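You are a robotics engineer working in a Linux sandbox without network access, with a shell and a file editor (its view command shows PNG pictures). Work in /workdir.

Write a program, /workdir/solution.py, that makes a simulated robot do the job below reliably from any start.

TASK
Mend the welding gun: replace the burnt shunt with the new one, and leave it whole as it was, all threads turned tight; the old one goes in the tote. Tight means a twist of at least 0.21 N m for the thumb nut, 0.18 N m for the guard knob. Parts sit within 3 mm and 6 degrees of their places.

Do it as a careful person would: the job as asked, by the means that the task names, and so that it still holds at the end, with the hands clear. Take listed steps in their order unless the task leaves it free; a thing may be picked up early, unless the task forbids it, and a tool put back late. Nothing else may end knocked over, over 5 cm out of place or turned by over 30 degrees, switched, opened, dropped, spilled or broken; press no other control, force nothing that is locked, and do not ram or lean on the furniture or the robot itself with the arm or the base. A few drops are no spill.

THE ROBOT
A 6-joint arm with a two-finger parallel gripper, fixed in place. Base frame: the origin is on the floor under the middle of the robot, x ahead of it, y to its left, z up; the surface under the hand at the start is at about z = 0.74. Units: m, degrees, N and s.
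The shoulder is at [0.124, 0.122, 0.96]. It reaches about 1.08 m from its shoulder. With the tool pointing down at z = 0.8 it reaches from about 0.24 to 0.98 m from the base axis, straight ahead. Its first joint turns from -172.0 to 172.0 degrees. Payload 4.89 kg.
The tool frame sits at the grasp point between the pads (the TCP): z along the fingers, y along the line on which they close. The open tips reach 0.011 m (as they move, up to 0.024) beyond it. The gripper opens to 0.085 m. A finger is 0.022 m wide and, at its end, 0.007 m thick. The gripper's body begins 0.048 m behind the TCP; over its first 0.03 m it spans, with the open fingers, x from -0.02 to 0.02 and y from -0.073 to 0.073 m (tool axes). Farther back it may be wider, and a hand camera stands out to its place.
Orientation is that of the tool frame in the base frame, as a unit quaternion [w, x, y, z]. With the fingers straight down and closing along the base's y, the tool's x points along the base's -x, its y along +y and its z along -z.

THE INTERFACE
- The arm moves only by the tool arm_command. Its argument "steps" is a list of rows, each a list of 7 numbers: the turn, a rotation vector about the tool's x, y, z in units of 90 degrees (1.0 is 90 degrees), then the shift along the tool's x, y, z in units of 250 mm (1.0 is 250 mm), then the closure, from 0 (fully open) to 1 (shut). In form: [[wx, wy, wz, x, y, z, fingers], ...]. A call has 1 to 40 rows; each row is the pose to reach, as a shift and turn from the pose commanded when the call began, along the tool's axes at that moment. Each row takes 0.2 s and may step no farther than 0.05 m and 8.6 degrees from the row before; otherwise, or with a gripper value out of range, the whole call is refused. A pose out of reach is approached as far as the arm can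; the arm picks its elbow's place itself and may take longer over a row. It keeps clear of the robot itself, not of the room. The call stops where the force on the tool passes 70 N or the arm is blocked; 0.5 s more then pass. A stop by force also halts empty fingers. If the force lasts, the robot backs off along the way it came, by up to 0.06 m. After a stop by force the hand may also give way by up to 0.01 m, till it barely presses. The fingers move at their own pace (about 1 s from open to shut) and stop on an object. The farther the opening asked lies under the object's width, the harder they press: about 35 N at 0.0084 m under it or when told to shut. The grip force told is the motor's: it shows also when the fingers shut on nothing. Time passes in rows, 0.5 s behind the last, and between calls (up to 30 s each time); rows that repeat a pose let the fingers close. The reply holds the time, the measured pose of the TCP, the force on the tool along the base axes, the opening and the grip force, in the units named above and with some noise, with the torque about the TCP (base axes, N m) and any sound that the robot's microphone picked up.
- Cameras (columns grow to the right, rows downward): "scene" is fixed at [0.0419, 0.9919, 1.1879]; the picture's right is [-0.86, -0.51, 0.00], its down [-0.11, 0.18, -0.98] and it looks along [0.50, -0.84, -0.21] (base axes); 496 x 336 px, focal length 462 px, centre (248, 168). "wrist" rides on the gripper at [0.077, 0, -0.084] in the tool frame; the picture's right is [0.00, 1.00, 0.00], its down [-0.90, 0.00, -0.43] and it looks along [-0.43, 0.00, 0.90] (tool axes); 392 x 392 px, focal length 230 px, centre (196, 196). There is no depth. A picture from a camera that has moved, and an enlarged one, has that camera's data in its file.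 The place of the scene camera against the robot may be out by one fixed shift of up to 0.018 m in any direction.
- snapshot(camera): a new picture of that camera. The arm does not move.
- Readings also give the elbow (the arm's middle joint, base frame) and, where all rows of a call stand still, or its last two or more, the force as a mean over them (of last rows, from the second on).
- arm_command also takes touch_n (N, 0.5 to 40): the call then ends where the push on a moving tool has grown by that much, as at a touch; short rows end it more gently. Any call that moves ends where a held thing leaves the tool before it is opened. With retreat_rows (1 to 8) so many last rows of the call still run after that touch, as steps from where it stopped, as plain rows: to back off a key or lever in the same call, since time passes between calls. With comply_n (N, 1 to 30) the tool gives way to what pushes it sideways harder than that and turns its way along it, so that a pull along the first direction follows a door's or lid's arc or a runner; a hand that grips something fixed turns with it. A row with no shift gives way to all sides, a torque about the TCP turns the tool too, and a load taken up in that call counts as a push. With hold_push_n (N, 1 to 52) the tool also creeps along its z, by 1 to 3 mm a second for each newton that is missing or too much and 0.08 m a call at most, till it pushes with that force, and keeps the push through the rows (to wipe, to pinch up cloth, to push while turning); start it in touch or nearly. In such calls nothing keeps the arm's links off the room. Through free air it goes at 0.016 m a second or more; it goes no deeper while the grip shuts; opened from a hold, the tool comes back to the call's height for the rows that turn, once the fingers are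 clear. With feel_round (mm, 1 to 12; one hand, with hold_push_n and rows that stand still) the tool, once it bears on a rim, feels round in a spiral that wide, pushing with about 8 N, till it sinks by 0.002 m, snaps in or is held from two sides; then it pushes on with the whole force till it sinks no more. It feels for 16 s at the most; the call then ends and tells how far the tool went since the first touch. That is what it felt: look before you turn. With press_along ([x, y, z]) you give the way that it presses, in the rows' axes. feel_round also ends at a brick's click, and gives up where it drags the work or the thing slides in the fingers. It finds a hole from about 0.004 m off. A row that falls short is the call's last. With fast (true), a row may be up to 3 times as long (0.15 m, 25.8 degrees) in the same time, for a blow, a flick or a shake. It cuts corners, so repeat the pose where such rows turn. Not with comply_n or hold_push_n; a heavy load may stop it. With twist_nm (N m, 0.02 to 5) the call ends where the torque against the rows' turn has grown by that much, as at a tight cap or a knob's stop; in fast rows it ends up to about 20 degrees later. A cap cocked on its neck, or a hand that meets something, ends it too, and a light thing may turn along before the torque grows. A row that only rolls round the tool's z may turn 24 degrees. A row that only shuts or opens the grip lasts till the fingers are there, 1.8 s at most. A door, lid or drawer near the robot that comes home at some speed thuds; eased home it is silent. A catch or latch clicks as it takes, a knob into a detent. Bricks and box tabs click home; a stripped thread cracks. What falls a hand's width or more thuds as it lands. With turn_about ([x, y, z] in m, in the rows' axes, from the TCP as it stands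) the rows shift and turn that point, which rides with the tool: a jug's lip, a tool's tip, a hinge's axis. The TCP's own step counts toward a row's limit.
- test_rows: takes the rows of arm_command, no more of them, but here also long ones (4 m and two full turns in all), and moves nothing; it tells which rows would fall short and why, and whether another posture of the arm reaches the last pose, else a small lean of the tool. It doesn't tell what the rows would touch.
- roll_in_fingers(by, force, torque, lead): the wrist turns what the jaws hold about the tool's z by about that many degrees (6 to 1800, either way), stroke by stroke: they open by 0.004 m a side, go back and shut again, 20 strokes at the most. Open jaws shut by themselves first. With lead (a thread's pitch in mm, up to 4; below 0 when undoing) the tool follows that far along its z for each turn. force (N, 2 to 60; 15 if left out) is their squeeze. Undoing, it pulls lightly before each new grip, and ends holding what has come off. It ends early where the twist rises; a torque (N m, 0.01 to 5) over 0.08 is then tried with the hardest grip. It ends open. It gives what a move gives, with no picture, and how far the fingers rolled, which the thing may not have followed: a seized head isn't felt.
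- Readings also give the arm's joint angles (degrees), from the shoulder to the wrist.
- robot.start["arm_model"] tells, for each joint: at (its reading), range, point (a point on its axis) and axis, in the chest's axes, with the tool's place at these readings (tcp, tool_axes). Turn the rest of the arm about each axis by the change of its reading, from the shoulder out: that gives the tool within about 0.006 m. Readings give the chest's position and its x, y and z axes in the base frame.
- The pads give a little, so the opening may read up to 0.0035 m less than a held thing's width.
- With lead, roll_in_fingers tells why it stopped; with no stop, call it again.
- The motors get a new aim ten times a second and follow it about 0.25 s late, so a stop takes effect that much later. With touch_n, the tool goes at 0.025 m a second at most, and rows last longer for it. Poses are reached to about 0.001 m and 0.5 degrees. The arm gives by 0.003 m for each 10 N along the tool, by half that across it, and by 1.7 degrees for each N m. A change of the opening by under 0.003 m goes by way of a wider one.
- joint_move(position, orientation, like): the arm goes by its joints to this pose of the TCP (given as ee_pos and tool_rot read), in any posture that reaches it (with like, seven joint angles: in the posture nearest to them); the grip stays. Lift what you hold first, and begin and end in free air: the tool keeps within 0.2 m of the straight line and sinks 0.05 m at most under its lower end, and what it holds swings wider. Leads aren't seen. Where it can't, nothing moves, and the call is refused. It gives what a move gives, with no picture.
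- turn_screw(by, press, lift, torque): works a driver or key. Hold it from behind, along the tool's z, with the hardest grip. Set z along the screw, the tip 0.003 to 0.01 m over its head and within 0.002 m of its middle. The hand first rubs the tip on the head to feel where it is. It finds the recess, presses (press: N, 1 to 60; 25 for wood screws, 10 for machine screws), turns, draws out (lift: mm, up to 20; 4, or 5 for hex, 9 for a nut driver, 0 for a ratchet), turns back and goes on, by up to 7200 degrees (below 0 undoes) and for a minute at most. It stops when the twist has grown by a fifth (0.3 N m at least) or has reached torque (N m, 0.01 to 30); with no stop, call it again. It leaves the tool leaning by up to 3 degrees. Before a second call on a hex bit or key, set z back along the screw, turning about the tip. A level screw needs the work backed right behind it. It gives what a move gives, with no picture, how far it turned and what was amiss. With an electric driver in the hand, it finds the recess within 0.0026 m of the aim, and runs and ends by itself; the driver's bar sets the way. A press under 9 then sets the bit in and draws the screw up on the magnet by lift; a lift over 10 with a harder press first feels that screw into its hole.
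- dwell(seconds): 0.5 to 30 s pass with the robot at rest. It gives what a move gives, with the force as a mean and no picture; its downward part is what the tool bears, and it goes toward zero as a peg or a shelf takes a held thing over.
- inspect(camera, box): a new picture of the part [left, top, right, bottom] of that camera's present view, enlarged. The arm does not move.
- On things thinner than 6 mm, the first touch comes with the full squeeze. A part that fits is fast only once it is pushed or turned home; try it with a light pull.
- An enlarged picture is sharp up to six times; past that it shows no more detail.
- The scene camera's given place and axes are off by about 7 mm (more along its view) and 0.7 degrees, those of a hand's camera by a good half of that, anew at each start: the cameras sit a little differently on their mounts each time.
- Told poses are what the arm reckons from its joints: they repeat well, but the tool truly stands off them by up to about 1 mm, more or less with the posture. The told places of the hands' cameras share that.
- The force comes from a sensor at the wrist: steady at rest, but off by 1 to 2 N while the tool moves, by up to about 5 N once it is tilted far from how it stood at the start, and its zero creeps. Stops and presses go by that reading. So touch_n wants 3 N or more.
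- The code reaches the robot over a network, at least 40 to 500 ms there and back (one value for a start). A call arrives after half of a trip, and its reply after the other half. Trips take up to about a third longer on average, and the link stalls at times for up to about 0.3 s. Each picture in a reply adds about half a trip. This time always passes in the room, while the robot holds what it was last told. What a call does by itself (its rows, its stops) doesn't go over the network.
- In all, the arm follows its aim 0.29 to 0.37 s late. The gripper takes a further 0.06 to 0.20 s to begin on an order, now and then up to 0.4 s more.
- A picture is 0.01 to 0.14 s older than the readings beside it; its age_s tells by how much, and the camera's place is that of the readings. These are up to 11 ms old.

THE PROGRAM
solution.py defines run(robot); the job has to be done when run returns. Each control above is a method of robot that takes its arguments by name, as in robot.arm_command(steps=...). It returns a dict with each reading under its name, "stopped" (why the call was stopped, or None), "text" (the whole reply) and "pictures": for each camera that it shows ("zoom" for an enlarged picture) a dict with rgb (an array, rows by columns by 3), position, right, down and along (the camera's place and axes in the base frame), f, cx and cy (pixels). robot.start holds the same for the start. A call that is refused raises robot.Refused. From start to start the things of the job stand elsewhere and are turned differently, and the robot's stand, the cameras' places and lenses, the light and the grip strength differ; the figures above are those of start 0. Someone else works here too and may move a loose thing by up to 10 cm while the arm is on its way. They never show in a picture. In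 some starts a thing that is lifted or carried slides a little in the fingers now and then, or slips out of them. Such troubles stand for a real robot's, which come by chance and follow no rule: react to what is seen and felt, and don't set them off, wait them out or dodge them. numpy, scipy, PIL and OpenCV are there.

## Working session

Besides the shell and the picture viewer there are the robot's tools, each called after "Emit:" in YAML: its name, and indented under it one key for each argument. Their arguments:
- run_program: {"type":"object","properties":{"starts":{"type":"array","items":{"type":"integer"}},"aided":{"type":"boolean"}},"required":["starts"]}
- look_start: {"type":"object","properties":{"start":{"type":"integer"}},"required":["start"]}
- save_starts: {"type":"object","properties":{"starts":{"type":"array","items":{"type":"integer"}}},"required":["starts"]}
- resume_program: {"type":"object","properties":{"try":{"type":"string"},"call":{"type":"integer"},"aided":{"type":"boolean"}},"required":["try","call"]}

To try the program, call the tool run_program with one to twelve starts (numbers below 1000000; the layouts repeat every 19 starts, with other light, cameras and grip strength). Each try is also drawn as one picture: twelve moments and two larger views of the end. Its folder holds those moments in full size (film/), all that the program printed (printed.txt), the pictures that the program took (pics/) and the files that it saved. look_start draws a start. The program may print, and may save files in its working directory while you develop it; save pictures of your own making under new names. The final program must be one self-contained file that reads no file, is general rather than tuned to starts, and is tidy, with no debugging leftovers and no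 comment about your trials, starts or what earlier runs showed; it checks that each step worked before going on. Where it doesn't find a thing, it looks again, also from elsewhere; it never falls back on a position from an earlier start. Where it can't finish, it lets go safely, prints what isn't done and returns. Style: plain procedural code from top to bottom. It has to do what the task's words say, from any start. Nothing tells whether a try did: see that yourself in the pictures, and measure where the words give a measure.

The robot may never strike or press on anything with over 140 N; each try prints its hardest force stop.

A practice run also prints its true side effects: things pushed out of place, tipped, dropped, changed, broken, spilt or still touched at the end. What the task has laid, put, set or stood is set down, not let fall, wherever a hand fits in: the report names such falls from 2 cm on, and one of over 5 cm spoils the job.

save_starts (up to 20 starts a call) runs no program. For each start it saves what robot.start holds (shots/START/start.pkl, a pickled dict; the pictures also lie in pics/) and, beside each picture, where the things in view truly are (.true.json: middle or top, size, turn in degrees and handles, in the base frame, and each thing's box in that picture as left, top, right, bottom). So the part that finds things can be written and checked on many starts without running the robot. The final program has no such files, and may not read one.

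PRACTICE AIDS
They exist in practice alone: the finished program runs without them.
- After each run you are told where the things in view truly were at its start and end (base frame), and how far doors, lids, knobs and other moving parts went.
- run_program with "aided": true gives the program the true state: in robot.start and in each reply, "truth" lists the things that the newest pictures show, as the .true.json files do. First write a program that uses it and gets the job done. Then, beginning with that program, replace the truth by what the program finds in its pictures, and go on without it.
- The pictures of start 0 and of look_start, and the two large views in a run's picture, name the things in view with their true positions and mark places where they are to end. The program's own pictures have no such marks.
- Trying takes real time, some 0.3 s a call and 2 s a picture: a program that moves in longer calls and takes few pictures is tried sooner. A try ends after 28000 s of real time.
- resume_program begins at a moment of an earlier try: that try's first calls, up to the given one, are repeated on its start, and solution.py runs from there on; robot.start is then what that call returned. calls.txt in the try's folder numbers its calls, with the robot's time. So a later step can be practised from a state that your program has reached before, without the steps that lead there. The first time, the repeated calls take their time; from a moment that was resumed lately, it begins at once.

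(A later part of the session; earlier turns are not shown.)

```bash
cd /workdir; sed -n 1,520p dev/main.py
```

```text
"""Mend the welding gun: take it apart, swap the shunt, and put it together again.

Poses are 4 x 4 matrices in the base frame. A part's frame is at the middle of its underside, x along
its length. The gun's frame is on the bench under the guard's middle, x toward the leaflet.
"""
from types import SimpleNamespace as Record

import cv2
import numpy as np
from numpy.linalg import inv, norm
from scipy.ndimage import maximum_filter1d
from scipy.optimize import least_squares
from scipy.spatial.transform import Rotation

BENCH_Z = 0.74          # rough height of the bench; the true one is felt
FULL_OPENING = 0.085
FINGER_REACH = 0.0242   # of the shut fingertips beyond the TCP
CARRY_HEIGHT = 0.15     # above the bench; clears the knob and the guard's posts
FACET = 36              # degrees between the flats of a nut or washer
SWING = 150             # degrees that the wrist rolls to either side on a thread
TRIES = 5

# Fixed obstacles in the gun's frame: x from, x to, y from, y to, top.
FIXTURES = [
    (-0.112, 0.130, -0.198, 0.196, 0.008),      # base plate
    (-0.100, 0.122, -0.192, 0.175, 0.075),      # arms and cables
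    (-0.100, 0.122, 0.058, 0.175, 0.083),       # cylinder and transformer
    (-0.008, 0.008, -0.060, 0.060, 0.135),      # the guard's posts
    (0.160, 0.600, -0.300, 0.300, 0.090),       # room left for the leaflet, which leans back
    (0.200, 0.600, -0.300, 0.300, 0.270),
]
ROBOT_BODY = (-0.23, 0.23, -0.23, 0.23, 0.9)    # likewise, in the base frame

now = Record()          # the robot, its last reading, and all that is known of the work


class Setback(Exception):
    """A step did not work out."""


# ---------------------------------------------------------------- geometry

def pose(x=0.0, y=0.0, z=0.0, yaw=0.0):
    return nudge([x, y, z, 0.0, 0.0, np.radians(yaw)])


def nudge(values):
    """The pose for a shift and a rotation vector."""
    result = np.eye(4)
    result[:3, 3] = values[:3]
    result[:3, :3] = Rotation.from_rotvec(values[3:6]).as_matrix()
    return result


def pointing_down(x, y, z, yaw):
    return pose(x, y, z, yaw) @ np.diag([1.0, -1.0, -1.0, 1.0])


def raised(frame, height):
    return pose(z=height) @ frame


def apply(frame, points):
    return np.asarray(points) @ frame[:3, :3].T + frame[:3, 3]


def heading(frame):
    return np.degrees(np.arctan2(frame[1, 0], frame[0, 0]))


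def tilt(frame):
    return np.degrees(np.arccos(min(1.0, abs(frame[2, 2]))))


def apart(a, b):
    return norm(a[:2, 3] - b[:2, 3])


def wrap(angle, period=360):
    return (angle + period / 2) % period - period / 2


def lattice(xs, ys, zs):
    return np.stack(np.meshgrid(xs, ys, zs), -1).reshape(-1, 3)


# ---------------------------------------------------------------- the parts

def circle(x, y, radius, count):
    """Edge points as rows of x, y, outward normal x, y, and the height of the wall below."""
    angles = np.linspace(0, 2 * np.pi, count, endpoint=False)
    cos, sin = np.cos(angles), np.sin(angles)
    return np.column_stack([x + radius * cos, y + radius * sin, cos, sin, 0 * cos])


def sides(start, end, wall, count):
    """Edge points of a straight side (the part lies to its left) and of its three mirror images."""
    along = np.subtract(end, start) / norm(np.subtract(end, start))
    rows = np.array([[*point, along[1], -along[0], wall] for point in np.linspace(start, end, count)])
    return np.vstack([rows * [sx, sy, sx, sy, 1] for sx in (1, -1) for sy in (1, -1)])


def is_warm(rgb):
    return rgb[..., 0] > 1.1 * rgb[..., 2]


def is_yellow(rgb):
    return is_warm(rgb) & (rgb[..., 1] > 0.72 * rgb[..., 0]) & (rgb[..., 1] > 1.15 * rgb[..., 2])


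def is_red(rgb):
    return is_warm(rgb) & (rgb[..., 0] > 1.25 * rgb[..., 1])


def is_copper(rgb):
    return is_warm(rgb) & (rgb[..., 0] > 110)


def is_brass(rgb):
    return (rgb[..., 0] > 0.97 * rgb[..., 2]) & (rgb[..., 0] > 110)


def is_steel(rgb):
    return rgb[..., 2] > 1.03 * rgb[..., 0]


def is_grey(rgb):
    return (np.ptp(rgb, axis=-1) < 0.2 * rgb.max(-1) + 8) & (rgb.max(-1) < 170)


def is_dark(rgb):
    return rgb.max(-1) < 120


def make_kind(size, top, edges, face, colour, grasp=(0, 0, 0), width=0.0, turns=(0,), **more):
    """top: height of the edges; face: points on the coloured face; grasp: the TCP's x, height and yaw;
    width: the opening when gripped; turns: the yaws in which the part serves equally well."""
    is_round = len(turns) > 2
    usual = {"pitch": 0.0, "grain": 100, "shut_to": 0.0, "flats": FULL_OPENING}
    return Record(size=np.array(size), top=top, edges=np.vstack(edges), face=face[:, :2], colour=colour,
                  hold=inv(pointing_down(grasp[0], 0, *grasp[1:])), width=width, turns=turns,
                  is_round=is_round, cells=(0.0004, 0.001) if is_round else (0.002, 0.002), **{**usual, **more})


# pin: how far the stud stands above the seated part's underside; thread: the travel while it is engaged.
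ANY_TURN = range(0, 360, 15)
KNOB = make_kind((0.035, 0.035, 0.023), 0.023, [circle(0, 0, 0.012, 72)], circle(0, 0, 0.0095, 32), is_grey,
                 (0, 0.028, 0), 0.033, ANY_TURN, pin=0.0115, pitch=0.001, thread=0.006, torque=0.38, grain=5)
NUT = make_kind((0.030, 0.030, 0.018), 0.018, [circle(0, 0, 0.0149, 72), circle(0, 0, 0.0041, 36)],
                circle(0, 0, 0.010, 16), is_brass,
                (0, 0.0265, 0), 0.0295, ANY_TURN, pin=0.012, pitch=0.00125, thread=0.0083, torque=0.42, flats=0.0293)
WASHER = make_kind((0.031, 0.031, 0.010), 0.010, [circle(0, 0, 0.0155, 72), circle(0, 0, 0.0045, 36)],
                   circle(0, 0, 0.010, 16), is_steel, (0, 0.025, 0), 0.031, ANY_TURN, pin=0.022,
                   flats=0.0304, shut_to=0.024)
GUARD = make_kind((0.176, 0.132, 0.033), 0.033,
                  [sides((0.088, 0.002), (0.088, 0.026), 0.033, 6), sides((0.084, 0.028), (0.018, 0.028), 0.033, 12),
                   sides((0.014, 0.034), (0.014, 0.064), 0.002, 12), sides((0.012, 0.066), (0.001, 0.066), 0.002, 6)],
                  lattice(np.linspace(-0.08, 0.08, 9), (-0.02, 0, 0.02), 0), is_yellow,
                  (-0.028, 0.028, 0), 0.056, pin=0.014)
SHUNT_SHAPE = ((0.164, 0.032, 0.043), 0.006,
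               [sides((0.082, 0.002), (0.082, 0.014), 0.006, 6), sides((0.080, 0.016), (0.038, 0.016), 0.006, 12),
                circle(0.065, 0, 0.0049, 20), circle(-0.065, 0, 0.0049, 20)],
               lattice((-0.076, -0.054, -0.044, 0.044, 0.054, 0.076), (-0.01, 0, 0.01), 0))
NEW_SHUNT = make_kind(*SHUNT_SHAPE, is_copper, (0, 0.037, 90), 0.043, (0, 180), pin=0.028)
BURNT_SHUNT = make_kind(*SHUNT_SHAPE, is_dark, (0, 0.037, 90), 0.043, (0, 180), pin=0.028)
TOTE = make_kind((0.206, 0.106, 0.035), 0.035,
                 [sides((0.103, 0.004), (0.103, 0.050), 0.035, 10), sides((0.100, 0.053), (0.004, 0.053), 0.035, 18)],
                 lattice(np.linspace(-0.09, 0.09, 9), (-0.04, 0.04), 0), is_red)
TOTE_FLOOR = 0.004

# Name, kind, and seat in the gun's frame.
PARTS = [
    ("knob", KNOB, (0, -0.052, 0.121)),
    ("guard", GUARD, (0, 0, 0.088)),
    ("front nut", NUT, (-0.065, 0, 0.086)),
    ("rear nut", NUT, (0.065, 0, 0.086)),
    ("front washer", WASHER, (-0.065, 0, 0.076)),
    ("rear washer", WASHER, (0.065, 0, 0.076)),
    ("burnt shunt", BURNT_SHUNT, (0, 0, 0.070)),
    ("new shunt", NEW_SHUNT, (0, 0, 0.070)),
    ("tote", TOTE, (0, 0, 0)),
]


def corners(kind):
    return lattice((-0.5, 0.5), (-0.5, 0.5), (0, 1)) * kind.size


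# ---------------------------------------------------------------- moving the arm

def note(reading):
    w, x, y, z = reading["tool_rot"]
    now.reading = reading
    now.tool = nudge([*reading["ee_pos"], *Rotation.from_quat([x, y, z, w]).as_rotvec()])
    return reading


def command(rows, **options):
    """Run rows of turn (degrees) and shift (m); tell whether they were stopped."""
    steps = [[*(np.divide(row[:3], 90)), *(np.divide(row[3:], 0.25)), now.closure] for row in rows]
    stopped = note(now.robot.arm_command(steps=np.array(steps).tolist(), **options))["stopped"]
    if now.held is not None:
        if stopped:
            note(now.robot.arm_command(steps=[[0, 0, 0, 0, 0, 0, now.closure]] * 4))
        if now.reading["opening"] < 0.6 * now.held.kind.width:
            part, now.held = now.held, None
            part.place, part.lost = pose(*now.tool[:2, 3], now.gun[2, 3], heading(now.tool @ now.hold)), True
            set_opening(open_width(part.kind))
            raise Setback(f"the {part.name} slipped out of the fingers")
    return bool(stopped)


def set_opening(width):
    now.closure = float(np.clip(1 - width / FULL_OPENING, 0, 1))
    command([[0] * 6])


def wrist_angle(tool):
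    """The last joint's angle with the tool pointing down at this pose."""
    x, y = tool[:2, 3] - now.shoulder[:2]
    first_joint = np.degrees(np.arctan2(y, x) - np.arcsin(0.134 / max(np.hypot(x, y), 0.2)))
    return wrap(first_joint + 180 - heading(tool))


def spare_reach(tool):
    rise = tool[2, 3] + 0.242 - now.shoulder[2]
    return np.hypot(np.sqrt(0.815 ** 2 - rise ** 2) + 0.1, 0.127) - norm(tool[:2, 3] - now.shoulder[:2])


def within_reach(tool):
    outward = tool[:2, 3] - now.shoulder[:2]
    return pose(*(outward / norm(outward) * min(0.0, spare_reach(tool)))) @ tool


def move(goal, step=0.04, pivot=(0, 0, 0), **options):
    """Take the pivot straight to its place at the goal, rolling the way that the wrist's range allows."""
    for _ in range(5):
        start = now.tool
        roll_by = wrap(heading(goal) - heading(start))
        roll_by += 360 * round((now.reading["joint angles"][6] - roll_by - wrist_angle(goal)) / 360)
        lean = Rotation.from_matrix((pose(yaw=-roll_by) @ goal @ inv(start))[:3, :3]).as_rotvec()
        origin, shift = apply(start, pivot), apply(goal, pivot) - apply(start, pivot)
        count = 1 + int(max(norm(shift) / step, (abs(roll_by) + np.degrees(norm(lean))) / 8))
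        limit = 20 if abs(roll_by) > 160 else 38
        rows = []
        for share in np.arange(1, min(count, limit) + 1) / count:
            between = pose(yaw=share * roll_by) @ nudge([0, 0, 0, *(share * lean)]) @ start
            between[:3, 3] = origin + share * shift - between[:3, :3] @ pivot
            relative = inv(start) @ between
            rows.append([*Rotation.from_matrix(relative[:3, :3]).as_rotvec(degrees=True), *relative[:3, 3]])
        if command(rows + rows[-1:] * 2, **options):
            return True
        if count <= limit:
            break
    return False


def go(goal, **options):
    """A move that should meet nothing."""
    if move(within_reach(goal), **options):
        raise Setback(f"the hand met something ({now.reading['stopped'] or 'by touch'})")


def lower(goal):
    """Move gently toward the goal; tell whether something was touched."""
    return move(goal, step=0.002, touch_n=4)


def roll(angle, climb, **options):
    """Roll anticlockwise as seen from above while climbing."""
    count = 1 + int(abs(angle) / 23.5)
    rows = [[0, 0, -angle * share, 0, 0, -climb * share] for share in np.arange(1, count + 1) / count]
    return command(rows + rows[-1:], **options)


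def carry_height():
    hang = FINGER_REACH if now.held is None else max(FINGER_REACH, now.hold[2, 3])
    return now.gun[2, 3] + CARRY_HEIGHT + hang


def rise():
    if now.tool[2, 3] < carry_height() - 0.005:
        go(raised(now.tool, carry_height() - now.tool[2, 3]))


def travel(goal):
    """Go up, across on the side away from the leaflet, and gently down to the goal."""
    if apart(now.tool, goal) > 0.01 or abs(wrap(heading(goal) - heading(now.tool))) > 10:
        height = max(carry_height(), now.tool[2, 3], goal[2, 3])
        ends = [raised(end, height - end[2, 3]) for end in (now.tool, goal)]
        clear = [pose(*(now.gun[:2, 0] * min(0.0, 0.07 - (inv(now.gun) @ end)[0, 3]))) @ end for end in ends]
        for waypoint in (ends[0], *clear, ends[1]):
            if norm(within_reach(waypoint) - now.tool) > 0.02:
                go(waypoint)
    if goal[2, 3] < min(carry_height(), now.tool[2, 3]) - 0.005:
        go(goal, step=0.005, touch_n=8)
    elif norm(within_reach(goal) - now.tool) > 0.003:
        go(goal)


# ---------------------------------------------------------------- keeping clear

def hand_points(width):
    """Points on the underside of the fingers, knuckles, body and camera, in the tool's frame."""
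    both = np.array([-1, 1])
    return np.vstack([lattice(0.011 * both, (width / 2 + 0.01) * both, 0.022),
                      lattice(0.02 * both, (width / 2 + 0.035) * both, -0.002),
                      lattice(0.04 * both, 0.075 * both, -0.04),
                      lattice((0.05, 0.11), 0.03 * both, -0.06)])


def clearance(points, ignoring=(), fixtures=True):
    """How far the points keep from the fixtures and the loose things; below zero where they intrude."""
    boxes = [(now.gun, box) for box in FIXTURES if fixtures] + [(np.eye(4), ROBOT_BODY)]
    for part in now.parts.values():
        if part.place is not None and not part.on_gun and part.name not in ignoring:
            x, y, top = part.kind.size
            boxes.append((part.place, (-x / 2, x / 2, -y / 2, y / 2, top)))
    least = 1.0
    for frame, (x0, x1, y0, y1, top) in boxes:
        x, y, z = apply(inv(frame), points).T
        least = min(least, np.max([x0 - x, x - x1, y0 - y, y - y1, z - top], axis=0).min())
    return least


def open_width(kind):
    return kind.width + 0.017


def hand_pose(part, place, hold):
    """Of the tool poses that have the part at this place, the one with room for the hand."""
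    def merit(tool):
        room = clearance(apply(tool, hand_points(open_width(part.kind))), (part.name, now.aside),
                         fixtures=apart(place, part.seat) > 0.01)
        wrist = abs(wrist_angle(tool))
        return min(room, 0.01) - (wrist > 165) - 1e-5 * wrist - 2e-5 * abs(wrap(heading(tool) - now.work_yaw))

    return max((place @ pose(yaw=turn) @ inv(hold) for turn in part.kind.turns), key=merit)


def free_spot(part):
    """A place on the bench near the gun, within reach and with room all round."""
    outline = lattice(np.linspace(-0.5, 0.5, 9), np.linspace(-0.5, 0.5, 7), 0) * part.kind.size
    hand = apply(inv(part.kind.hold), hand_points(open_width(part.kind)))
    best, best_merit = None, -np.inf
    for x, y, _ in lattice(np.arange(-0.33, 0.3, 0.02), np.arange(-0.52, 0.53, 0.02), 0):
        place = pose(*apply(now.gun, (x, y, 0)), now.work_yaw)
        if spare_reach(raised(place @ inv(part.kind.hold), 0.05)) < 0.015 or (x > 0.08 and abs(y) < 0.42):
            continue
        room = min(clearance(apply(place, outline), (part.name,)) - 0.02,
                   clearance(apply(place, hand), (part.name,)))
        merit = 8 * min(room, 0.035) - np.hypot(x, y) - sum(apart(place, bad) < 0.06 for bad in now.bad_spots)
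        merit += 1.5 * min(0.2, apart(place, now.parts["new shunt"].place))
        if room > 0.008 and merit > best_merit:
            best, best_merit = place, merit
    if best is None:
        raise Setback(f"there is no room on the bench for the {part.name}")
    return best


# ---------------------------------------------------------------- seeing

def make_view(picture):
    told = np.eye(4)
    told[:3, :3] = Rotation.from_matrix(np.column_stack([picture[k] for k in ("right", "down", "along")])).as_matrix()
    told[:3, 3] = picture["position"]
    image = np.asarray(picture["rgb"], np.float32)
    return Record(told=told, camera=told, image=image, seen=np.ones(image.shape[:2], np.float32),
                  f=picture["f"], centre=np.array([picture["cx"], picture["cy"]]) - 0.5)


def project(view, points, camera=None):
    local = apply(inv(view.camera if camera is None else camera), points)
    return view.centre + view.f * local[..., :2] / np.maximum(local[..., 2:], 1e-3)


def sample(image, pixels):
    x, y = np.moveaxis(np.clip(pixels, -1e4, 1e4).astype(np.float32), -1, 0)
    return cv2.remap(image, x, y, cv2.INTER_LINEAR)


def hide(view, points):
    hull = cv2.convexHull(np.clip(project(view, points), -1e4, 1e4).astype(np.int32))
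    cv2.fillConvexPoly(view.seen, hull, 0.0)


def hand_view(picture, tool, opening):
    """A view from the wrist camera, with the hand masked out."""
    view = make_view(picture)
    view.camera = view.told @ now.camera_error
    half, tip = opening / 2, FINGER_REACH - 2.4 * max(0.0, opening - 0.012) ** 2
    finger = lattice((-0.012, 0.012), (half, half + 0.012), (tip, tip - 0.04))
    knuckle = np.vstack([lattice((-0.012, 0.012), (half + 0.002, half + 0.038), tip - 0.041),
                         lattice(0.012, (0.4 * half, 0.09), -0.06)])
    palm = lattice((-0.02, 0.02), (0, 0.02), (-0.048, -0.08))
    for points in (finger, knuckle, palm):
        for side in (1, -1):
            hide(view, apply(tool, points * [1, side, 1]))
    return view


def look(at=None, radius=0.0):
    """A new wrist view, enlarged round the point `at` if one is given."""
    if at is None:
        picture = now.robot.snapshot(camera="wrist")["pictures"]["wrist"]
    else:
        camera = now.tool @ now.mount @ now.camera_error
        size = now.lens.image.shape[0]
        half = min(size / 2, now.lens.f * radius / apply(inv(camera), at)[2])
        middle = np.clip(project(now.lens, at, camera), half, size - half)
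        box = [int(value) for value in (*(middle - half), *(middle + half))]
        picture = now.robot.inspect(camera="wrist", box=box)["pictures"]["zoom"]
    now.tool = make_view(picture).told @ inv(now.mount)
    return hand_view(picture, now.tool, now.reading["opening"])


def trace(view, kind, place, reach):
    """Search across the outline, up to reach pixels, for the picture's edges.

    Gives the model points that met one, the pixels and normals there, and how many points are in view.
    """
    xy, outward, wall = kind.edges[:, :2], kind.edges[:, 2:4], kind.edges[:, 4]
    facing = ((apply(inv(place), view.camera[:3, 3])[:2] - xy) * outward).sum(1) > 0
    points = np.column_stack([xy, kind.top - wall * facing])
    pixels = project(view, apply(place, points))
    along = project(view, apply(place, points + 1e-4 * np.column_stack([-outward[:, 1], outward[:, 0], 0 * wall])))
    normals = (along - pixels)[:, ::-1] * [1, -1] / np.maximum(norm(along - pixels, axis=1, keepdims=True), 1e-9)
    offsets = np.arange(-reach - 1, reach + 1.01, 0.25)
    lines = pixels[:, None] + offsets[:, None] * normals[:, None]
    profile = sample(cv2.GaussianBlur(view.image, (0, 0), 0.7), lines)
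    slope, offsets = norm(profile[:, 4:] - profile[:, :-4], axis=2), offsets[2:-2]
    crests = slope * (slope >= maximum_filter1d(slope, 9, axis=1))
    crests[:, [0, -1]] = 0.0
    peak = np.argmax(crests / (crests + 20) * np.exp(-(offsets / reach) ** 2), axis=1)
    strength = crests[np.arange(len(peak)), peak]
    weights = np.clip(slope - 0.6 * strength[:, None], 0, None) * (abs(offsets - offsets[peak, None]) < 1.8)
    found = pixels + normals * ((weights @ offsets) / (weights.sum(1) + 1e-9))[:, None]
    visible = sample(view.seen, lines[:, len(offsets) // 2 - 4:len(offsets) // 2 + 9]).min(1) > 0.99
    good = visible & (strength > 4)
    return points[good], found[good], normals[good], visible.sum()


def misfit(view, place, traced, camera=None):
    points, found, normals, _ = traced
    return ((project(view, apply(place, points), camera) - found) * normals).sum(1)


def pixels_per_metre(view, place):
    return view.f / max(apply(inv(view.camera), place[:3, 3])[2], 0.03)


def refine(view, kind, place, free):
    """Fit the outline to the picture; also give the shares of it that lie on edges and that are in view.

    A part lying level may shift and yaw; a free one may also rise and tilt.
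    """
    spread = np.array([0.01, 0.01, 0.01, 0.1, 0.1, 0.1])
    loose = np.array([True, True, free, free, free, not kind.is_round])
    scale = pixels_per_metre(view, place)
    tolerance = max(0.8, 0.0004 * scale)
    face = raised(np.eye(4), kind.top)

    def moved(values):
        change = np.zeros(6)
        change[loose] = values * spread[loose]
        return place @ face @ nudge(change) @ inv(face)

    values = np.zeros(loose.sum())
    for reach in np.linspace(max(3.0, 2.0 * kind.cells[1] * scale), 2 * tolerance, 4):
        traced = trace(view, kind, moved(values), reach)
        if len(traced[0]) < 0.25 * len(kind.edges):
            return place, 0.0, 0.0
        values = least_squares(lambda v: np.append(misfit(view, moved(v), traced), v), values,
                               loss="cauchy", f_scale=reach / 4).x
    on_edges = np.sum(abs(misfit(view, moved(values), traced)) < tolerance)
    return moved(values), on_edges / traced[3], traced[3] / len(kind.edges)


def candidates(view, kind, near, radius, swing):
    """The likeliest level places within radius and swing (degrees) of `near`, by outline and colour."""
    cell = float(np.clip(1.5 / pixels_per_metre(view, near), *kind.cells))
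    margin = int(norm(kind.size[:2]) / 2 / cell) + 2
    span = int(radius / cell)
    axis = np.arange(-span - margin, span + margin + 1) * cell
    level = pose(*near[:3, 3], heading(near))
    pixels = project(view, apply(level, lattice(axis, axis, kind.top))).reshape(len(axis), len(axis), 2)
    blur = max(0.5, 0.5 * cell * pixels_per_metre(view, near))
    flat = sample(cv2.GaussianBlur(view.image, (0, 0), blur), pixels)
    seen = cv2.erode(sample(view.seen, pixels), np.ones((5, 5))) > 0.99
    slope = (cv2.Sobel(flat, -1, 1, 0) + 1j * cv2.Sobel(flat, -1, 0, 1)) / 8
    doubled = (slope ** 2).sum(-1)      # the doubled angle makes light-to-dark and dark-to-light alike
    smooth = 1 / (1 + abs(doubled) / kind.grain ** 2)
    doubled /= abs(doubled) + (1 + 0.025 * flat.mean(-1)) ** 2
    features = np.dstack([doubled.real, doubled.imag, kind.colour(flat) * smooth]).astype(np.float32)
    features[~seen] = 0.0

    yaws = [0] if kind.is_round else np.arange(-swing, swing + 1, 2.5)
    best = np.full((2 * span + 1, 2 * span + 1), -1.0)
    best_yaw = np.zeros_like(best)
    for yaw in yaws:
        turn = np.exp(1j * np.radians(yaw))
        normal = (kind.edges[:, 2:4] @ [1, 1j] * turn) ** 2
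        template = np.zeros((2 * margin + 1, 2 * margin + 1, 3), np.float32)
        for channel, (points, weight) in enumerate([(kind.edges, 0.7 * normal.real), (kind.edges, 0.7 * normal.imag),
                                                    (kind.face, 0.3)]):
            spots = points[:, :2] @ [1, 1j] * turn / cell + margin * (1 + 1j)
            np.add.at(template, (np.rint(spots.imag).astype(int), np.rint(spots.real).astype(int), channel),
                      weight / len(points))
        score = cv2.matchTemplate(features, template, cv2.TM_CCORR)
        best_yaw[score > best] = yaw
        best = np.maximum(best, score)

    places = []
    for _ in range(4):
        _, score, _, (column, row) = cv2.minMaxLoc(best)
        if score > 0.4:
            places.append((score, level @ pose((column - span) * cell, (row - span) * cell, 0,
                                               best_yaw[row, column])))
        cv2.circle(best, (column, row), 5 if kind.is_round else 10, -1.0, -1)
    return places
```

```bash
cd /workdir; sed -n 520,1100p dev/main.py
```

```text
    return places


def find(view, part, near, radius, swing=90, lifts=(0.0,)):
    """The part's place in this view, or None. With several lifts to try, its height and tilt are measured too."""
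    kind = part.kind
    others = [other.place for other in now.parts.values()
              if other.kind.is_round and not other.on_gun and other is not part and other is not now.held]
    found = [candidate for lift in lifts for candidate in candidates(view, kind, raised(near, lift), radius, swing)]
    best, best_merit = None, 1.2 if radius < 0.02 else 1.5
    for score, rough in sorted(found, key=lambda candidate: -candidate[0])[:6]:
        if kind.is_round and not part.on_gun and any(norm((rough - other)[:3, 3]) < 0.015 for other in others):
            continue
        place, support, in_view = refine(view, kind, rough, len(lifts) > 1)
        if in_view > (0.55 if kind.is_round else 0.4) and min(1.0, score / in_view) + support > best_merit:
            best, best_merit = place, min(1.0, score / in_view) + support
    return best


def look_closely(part, near, radius, lifts=(0.0,)):
    """Find a part that is expected within radius of a place close under the hand."""
    if part.kind.is_round:
        view = look(apply(near, (0, 0, part.kind.top)), radius + 0.022)
    else:
        view = look()
    if now.held is not None and now.held is not part:
        hide(view, apply(now.tool @ now.hold, corners(now.held.kind)))
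    return find(view, part, near, radius, 20, lifts)


def seek(part):
    """Find a loose thing: from above where it was last seen, then from higher up and from round about."""
    last = apply(inv(now.gun), part.place[:3, 3])
    for dx, dy, height in [(0, 0, 0.21), (0, 0, 0.32), (-0.12, 0.15, 0.3), (-0.12, -0.15, 0.3),
                           (0.1, -0.2, 0.32), (0.1, 0.2, 0.32), (-0.2, 0, 0.3)]:
        x = last[0] + dx if height > 0.31 else min(last[0] + dx, 0.07)
        travel(pointing_down(*apply(now.gun, (x, last[1] + dy, height)), now.work_yaw))
        view = look()
        if now.held is not None:
            hide(view, apply(now.tool @ now.hold, corners(now.held.kind)))
        place = find(view, part, part.place, 1.2 * height)
        if place is not None:
            part.place, part.lost = place, False
            return
    raise Setback(f"the {part.name} is nowhere to be seen")


# ---------------------------------------------------------------- finding the gun

def gun_from_scene():
    """Where the fixed camera sees the most yellow at the guard's height, within the arm's reach."""
    view = make_view(now.robot.snapshot(camera="scene")["pictures"]["scene"])
    axis = np.arange(-0.9, 0.9, 0.005)
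    grid = lattice(axis, axis, BENCH_Z + 0.11).reshape(len(axis), len(axis), 3)
    rgb = sample(view.image, project(view, grid))
    yellow = is_yellow(rgb) * (rgb[..., 1] - rgb[..., 2])
    yellow = cv2.GaussianBlur(yellow * (abs(norm(grid[..., :2], axis=2) - 0.65) < 0.25), (0, 0), 8)
    return grid[np.unravel_index(np.argmax(yellow), yellow.shape)][:2]


def find_gun():
    """Find the guard with the wrist camera; the teal transformer tells which way round the gun stands."""
    guard = now.parts["guard"]
    x, y = gun_from_scene()
    bearing = np.degrees(np.arctan2(y, x))
    ahead = np.degrees(np.arctan2(now.tool[1, 3], now.tool[0, 3]))
    stations = [(np.hypot(x, y) - 0.03, bearing)] + [(0.6, ahead + side) for side in (0, 30, -30, 60, -60)]
    for distance, bearing in stations:
        go(pose(yaw=bearing) @ pointing_down(distance, 0, BENCH_Z + 0.36, 180))
        view = look()
        place = find(view, guard, pose(*now.tool[:2, 3], BENCH_Z + guard.offset[2]), 0.3)
        if place is not None:
            def teal(gun):
                top = lattice(np.linspace(0.03, 0.11, 9), np.linspace(0.07, 0.16, 9), 0.082)
                return np.mean(sample(view.image, project(view, apply(gun, top))[None]) @ [-1, 2, -1])

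            set_gun(max((place @ pose(z=-guard.offset[2], yaw=turn) for turn in (0, 180)), key=teal))
            return
    raise Setback("the gun is nowhere to be seen")


def set_gun(gun):
    now.gun = gun
    now.work_yaw = min((heading(gun), heading(gun) + 180), key=lambda yaw: abs(wrist_angle(pose(*gun[:3, 3], yaw))))
    for part in now.parts.values():
        part.seat = pose(*apply(gun, part.offset), now.work_yaw)
        if part.on_gun:
            part.place = part.seat


def feel_height():
    """Touch the guard's top to learn the true height of the work."""
    set_opening(0.008)
    top = now.parts["guard"].offset[2] + GUARD.top
    touch = pointing_down(*apply(now.gun, (-0.045, 0, top + FINGER_REACH)), now.work_yaw)
    travel(raised(touch, 0.035))
    if not lower(raised(touch, -0.03)):
        raise Setback("the guard was not felt")
    set_gun(raised(now.gun, now.tool[2, 3] - touch[2, 3]))
    rise()
    set_opening(FULL_OPENING)


def calibrate():
    """Fit the wrist camera's error and the gun's place to the guard's outline in views from all round."""
    guard = now.parts["guard"]
    views, mounts = [], []
    for x, y, height, turn in [(0.03, 0, 0.23, -90), (0.03, 0, 0.23, 90), (0.03, 0, 0.23, 0), (0.01, 0, 0.185, 0),
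                               (0.1, 0.25, 0.38, 0), (0.1, -0.25, 0.38, 0)]:
        frame = pose(*now.gun[:3, 3], now.work_yaw)
        travel(frame @ pointing_down(x if height > 0.3 else 0, y, height, turn))
        tool = now.tool
        views.append(look())
        mounts.append(inv(tool) @ views[-1].told)
    now.mount[:3, 3] = np.mean(mounts, axis=0)[:3, 3]
    now.mount[:3, :3] = Rotation.from_matrix(np.array(mounts)[:, :3, :3]).mean().as_matrix()

    def unpack(values):
        return now.camera_error @ nudge(values[:6] / 1000), pose(values[6] / 1000, values[7] / 1000, 0, values[8] / 10)

    def misfits(values):
        error, change = unpack(values)
        return np.concatenate([misfit(view, guard.seat @ change, edges, view.told @ error)
                               for view, edges in zip(views, traced)])

    values = np.zeros(9)
    for reach in (16, 10, 6, 3, 2, 2):
        error, change = unpack(values)
        for view in views:
            view.camera = view.told @ error
        traced = [trace(view, GUARD, guard.seat @ change, reach) for view in views]
        values = least_squares(misfits, values, loss="cauchy", f_scale=reach / 6).x
    if np.sum(abs(misfits(values)) < 0.8) < 0.5 * len(views) * len(GUARD.edges):
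        raise Setback("the guard's outline does not fit the pictures")
    now.camera_error, change = unpack(values)
    set_gun(guard.seat @ change @ inv(guard.seat) @ now.gun)
    return views[-2:]


def survey():
    """Find the gun, the new shunt and the tote."""
    find_gun()
    feel_height()
    views = calibrate()
    for part, side in ((now.parts["tote"], -0.3), (now.parts["new shunt"], 0.3)):
        found = [find(view, part, now.gun, 0.55) for view in views]
        found = [place for place in found if place is not None]
        part.place = found[0] if found else now.gun @ pose(y=side)
        if not found:
            seek(part)


# ---------------------------------------------------------------- taking and setting down

def shut_on(part):
    """Grip the part; a nut or washer by its flats, since its corners give a poor hold."""
    kind = part.kind
    for remaining in reversed(range(3)):
        set_opening(kind.shut_to)
        width = now.reading["opening"]
        fits = abs(width - kind.width) < 0.005
        if fits and (width < kind.flats or not remaining):
            return
        set_opening(open_width(kind))
        if not fits:
            raise Setback(f"the fingers shut to {1000 * width:.0f} mm, which is not the {part.name}")
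        roll(15 if now.reading["joint angles"][6] > -100 else -15, 0.0)


def take_hold(part):
    now.held, now.hold, part.on_gun = part, part.kind.hold, False


def comes_free(part):
    """Try to lift the held part off its stud; where it is fast, ease back and let go."""
    start = now.tool
    if not move(raised(start, part.kind.pin + 0.004), step=0.002, touch_n=6 if part.kind.pitch else 15):
        return True
    move(start)
    leave_on_gun(part)
    return False


def leave_on_gun(part):
    release()
    part.on_gun, part.place = True, raised(part.seat, part.gap)


def release():
    part, now.held = now.held, None
    part.place = pose(*(now.tool @ now.hold)[:3, 3], heading(now.tool @ now.hold))
    set_opening(open_width(part.kind))


def hover_height(kind):
    """How far above the grasp the fingertips are clear of the part."""
    return kind.size[2] + FINGER_REACH - kind.hold[2, 3] + 0.008


def approach(part):
    """Bring the open fingers just above the part and measure where it is; give the pose of the grasp."""
    kind = part.kind
    if part.lost:
        seek(part)
    for _ in range(TRIES):
        hover = raised(hand_pose(part, part.place, kind.hold), hover_height(kind))
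        if abs(now.reading["opening"] - open_width(kind)) > 0.003:
            rise()
            set_opening(open_width(kind))
        travel(hover)
        place = look_closely(part, part.place, 0.012 if kind.is_round or part.on_gun else 0.1)
        if place is None and part.on_gun:
            raise Setback(f"the {part.name} is not seen on the gun")
        if place is None:
            seek(part)
            continue
        part.place = place
        grasp = hand_pose(part, place, kind.hold)
        if apart(grasp, hover) < 0.015 and abs(wrap(heading(grasp) - heading(hover))) < 20:
            go(raised(grasp, hover_height(kind)))
            return grasp
    raise Setback(f"the {part.name} does not stay in one place")


def reach_down(part, grasp):
    if lower(grasp) and now.tool[2, 3] > grasp[2, 3] + 0.002:
        raise Setback(f"the fingers met something beside the {part.name}")


def new_grip(axis, wrist):
    """Turn the open hand by whole facets to about this wrist angle, with the TCP at the place `axis`."""
    roll(FACET * round((now.reading["joint angles"][6] - wrist) / FACET), axis[2, 3] - now.tool[2, 3])
    if apart(now.tool, axis) > 0.0008 or tilt(now.tool) > 0.8:
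        move(pointing_down(*axis[:3, 3], heading(now.tool)))


def stroke(part, direction):
    """One swing of the wrist on a thread, upward (1) or downward (-1); tell whether the twist stopped it."""
    kind = part.kind
    new_grip(raised(part.seat @ inv(kind.hold), part.gap), direction * SWING)
    shut_on(part)
    turn = now.reading["joint angles"][6] + direction * SWING
    part.gap = min(part.gap + kind.pitch * turn / 360, kind.thread)
    part.place = raised(part.seat, part.gap)
    return roll(turn, kind.pitch * turn / 360, twist_nm=0.3 if direction < 0 else 2.0)


def unscrew(part):
    """Undo it stroke by stroke; near the thread's end, try after each whether it comes away."""
    kind = part.kind
    for _ in range(15):
        stroke(part, 1)
        if part.gap < kind.thread - kind.pitch / 2:
            set_opening(open_width(kind))
            continue
        take_hold(part)
        if comes_free(part):
            return
    raise Setback(f"the {part.name} does not come off its thread")


def record_stud(part):
    """A nut or the knob shows exactly where its stud is, and so where the parts under it belong."""
    for other in now.parts.values():
        if other.kind.is_round and other.offset[:2] == part.offset[:2]:
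            other.seat = pose(*part.place[:2, 3], other.seat[2, 3], now.work_yaw)
    front, rear = (now.parts[name].seat[:3, 3] for name in ("front nut", "rear nut"))
    yaw = np.degrees(np.arctan2(*(rear - front)[1::-1]))
    shunt = now.parts["new shunt"]
    shunt.seat = pose(*(front + rear)[:2] / 2, shunt.seat[2, 3], yaw)


def take(part):
    """Get the part into the hand and up to the carrying height."""
    if now.held is not part:
        reach_down(part, approach(part))
        on_gun = part.on_gun
        if on_gun and part.kind.pitch:
            record_stud(part)
            unscrew(part)
        else:
            shut_on(part)
            take_hold(part)
            if on_gun and not comes_free(part):
                raise Setback(f"the {part.name} sticks on its studs")
    rise()


def foot_height(place):
    """How far the held part's underside is above this place."""
    return (now.tool @ now.hold)[2, 3] - place[2, 3]


def set_down(part, place):
    """Lower the held part till it bears, and let go only if that is at about the place's height."""
    goal = hand_pose(part, place, now.hold)
    sag = 0.01 + 0.12 * part.kind.size[0]       # how much lower it may hang if it has slid
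    travel(raised(goal, sag + 0.005))
    if not lower(raised(goal, -0.008)) or foot_height(place) > sag:
        now.bad_spots.append(place)
        raise Setback(f"the {part.name} found no level place to stand")
    release()
    part.place[2, 3] = place[2, 3]
    rise()


def park(part):
    take(part)
    set_down(part, free_spot(part))


def discard(part):
    """Lay the part in the tote, which is looked at again from just above its rim."""
    tote = now.parts["tote"]
    take(part)
    now.aside = tote.name
    for _ in range(TRIES):
        travel(raised(hand_pose(part, tote.place, now.hold), TOTE.top + 0.025))
        place = look_closely(tote, tote.place, 0.12)
        if place is None:
            seek(tote)
            continue
        moved, tote.place = apart(place, tote.place), place
        if moved < 0.008:
            set_down(part, raised(place, TOTE_FLOOR))
            break
    now.aside = None
    if now.held is part:
        raise Setback("the tote does not stay in one place")
    place = look_closely(part, part.place, 0.03)
    if place is None or apart(place, tote.place) > 0.04:
        raise Setback(f"the {part.name} is not seen in the tote")


# ---------------------------------------------------------------- putting together

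def measure_hold(part):
    """See how the part sits in the fingers."""
    place = look_closely(part, now.tool @ now.hold, 0.012, (0.002, -0.001, -0.004, -0.007, -0.01))
    if place is None or tilt(place @ inv(now.tool @ part.kind.hold)) > 8:
        raise Setback(f"the {part.name} does not sit well in the fingers")
    now.hold = inv(now.tool) @ place


def slip_on(part):
    """Lower the held part over its stud, as far as its seat or the start of its thread."""
    kind = part.kind
    rest = raised(part.seat, kind.thread if kind.pitch else 0.0)
    margin = 0.002 if kind.pitch else 0.003
    for _ in range(3):
        travel(raised(hand_pose(part, part.seat, now.hold), kind.pin + 0.014))
        measure_hold(part)
        goal = hand_pose(part, rest, now.hold)
        go(raised(goal, part.seat[2, 3] + kind.pin + 0.005 - rest[2, 3]))
        lower(raised(goal, -0.005))
        if foot_height(rest) > margin:
            command([[0] * 6] * 5, hold_push_n=8, feel_round=4)
            if foot_height(rest) > margin:
                move(raised(now.tool, 0.002))
                lower(raised(now.tool, -foot_height(rest) - 0.005))
        if abs(foot_height(rest)) <= margin:
            return
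        go(raised(now.tool, kind.pin + 0.014 - foot_height(part.seat)), step=0.004)
    raise Setback(f"the {part.name} does not go onto its stud")


def start_thread(part):
    """Turn the held part back and then on under a light push, and try it with a light pull."""
    for wrist in (-SWING, SWING):
        axis = pose(*(now.tool @ now.hold)[:3, 3])
        goal = axis @ pose(yaw=now.reading["joint angles"][6] - wrist) @ inv(axis) @ now.tool
        move(goal, pivot=now.hold[:3, 3], hold_push_n=5)
    part.gap = part.kind.thread - part.kind.pitch * 2 * SWING / 360
    if comes_free(part):
        raise Setback(f"the {part.name} did not take on its thread")


def tighten(part):
    """Run it down by quick strokes; the last turns are made by feel, till the twist is reached twice over."""
    kind = part.kind
    seated = part.seat @ inv(kind.hold)
    while part.gap > 1.5 * kind.pitch:
        stopped = stroke(part, -1)
        set_opening(open_width(kind))
        if stopped:
            break
    reached = 0
    for _ in range(12):
        new_grip(raised(seated, min(part.gap, kind.pitch) / 2), 0)
        reading = note(now.robot.roll_in_fingers(by=720, force=20, torque=kind.torque, lead=1000 * kind.pitch))
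        set_opening(open_width(kind))
        reached = reached + 1 if "rose to the torque" in reading["text"] else 0
        if reached == 2:
            part.gap = 0.0
            return
    raise Setback(f"the {part.name} does not get tight")


def check_seat(part):
    """Look whether the part sits where it belongs."""
    kind = part.kind
    go(raised(now.tool, hover_height(kind)))
    travel(raised(hand_pose(part, part.seat, kind.hold), hover_height(kind)))
    place = look_closely(part, part.seat, 0.006, (0.0, 0.003))
    if place is None or norm(place[:3, 3] - part.seat[:3, 3]) > 0.003 or tilt(place) > 5:
        raise Setback(f"the {part.name} is not seen on its seat")
    part.place = part.seat


def fit(part):
    kind = part.kind
    if now.held is part:
        park(part)
    if not part.on_gun:
        take(part)
        slip_on(part)
        if kind.pitch:
            start_thread(part)
        else:
            leave_on_gun(part)
    elif kind.pitch:
        reach_down(part, approach(part))
    if kind.pitch:
        tighten(part)
    check_seat(part)


# ---------------------------------------------------------------- the job

def persist(action, *arguments):
    """Carry out one step, beginning anew from above after a setback."""
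    for attempt in range(TRIES):
        try:
            if attempt and now.gun is not None:
                rise()
            return action(*arguments)
        except Setback as why:
            if attempt == TRIES - 1:
                raise
            print(f"Trying again: {why}.")


def withdraw():
    """Set down whatever is held and take the hand up and away from the gun."""
    if now.held is not None:
        persist(park, now.held)
    rise()
    travel(pointing_down(*apply(now.gun, (-0.05, 0, 0.3)), now.work_yaw))


def run(robot):
    start = robot.start
    now.robot, now.closure, now.held, now.gun, now.aside, now.bad_spots = robot, 0.0, None, None, None, []
    note(start)
    now.shoulder = np.add(start["chest position"], start["arm_model"]["point"][0])
    now.lens = make_view(start["pictures"]["wrist"])
    now.mount, now.camera_error = inv(now.tool) @ now.lens.told, np.eye(4)
    now.parts = {name: Record(name=name, kind=kind, offset=offset, place=None, gap=0.0, lost=False,
                              on_gun=name not in ("new shunt", "tote"))
                 for name, kind, offset in PARTS}

    fasteners = ["knob", "guard", "front nut", "rear nut", "front washer", "rear washer"]
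    steps = [("find the gun, the tote and the new shunt", survey)]
    steps += [(f"take off the {name}", park, now.parts[name]) for name in fasteners]
    steps += [("lay the burnt shunt in the tote", discard, now.parts["burnt shunt"])]
    steps += [(f"fit the {name}", fit, now.parts[name]) for name in ["new shunt", *reversed(fasteners)]]
    try:
        while steps:
            persist(*steps[0][1:])
            print(f"Done: {steps.pop(0)[0]}.")
    except (Setback, robot.Refused) as why:
        print(f"Stopped: {why}. Not done: {'; '.join(step[0] for step in steps)}.")
    try:
        if now.gun is not None:
            withdraw()
    except (Setback, robot.Refused) as why:
        print(f"The hand could not be taken clear: {why}.")
```

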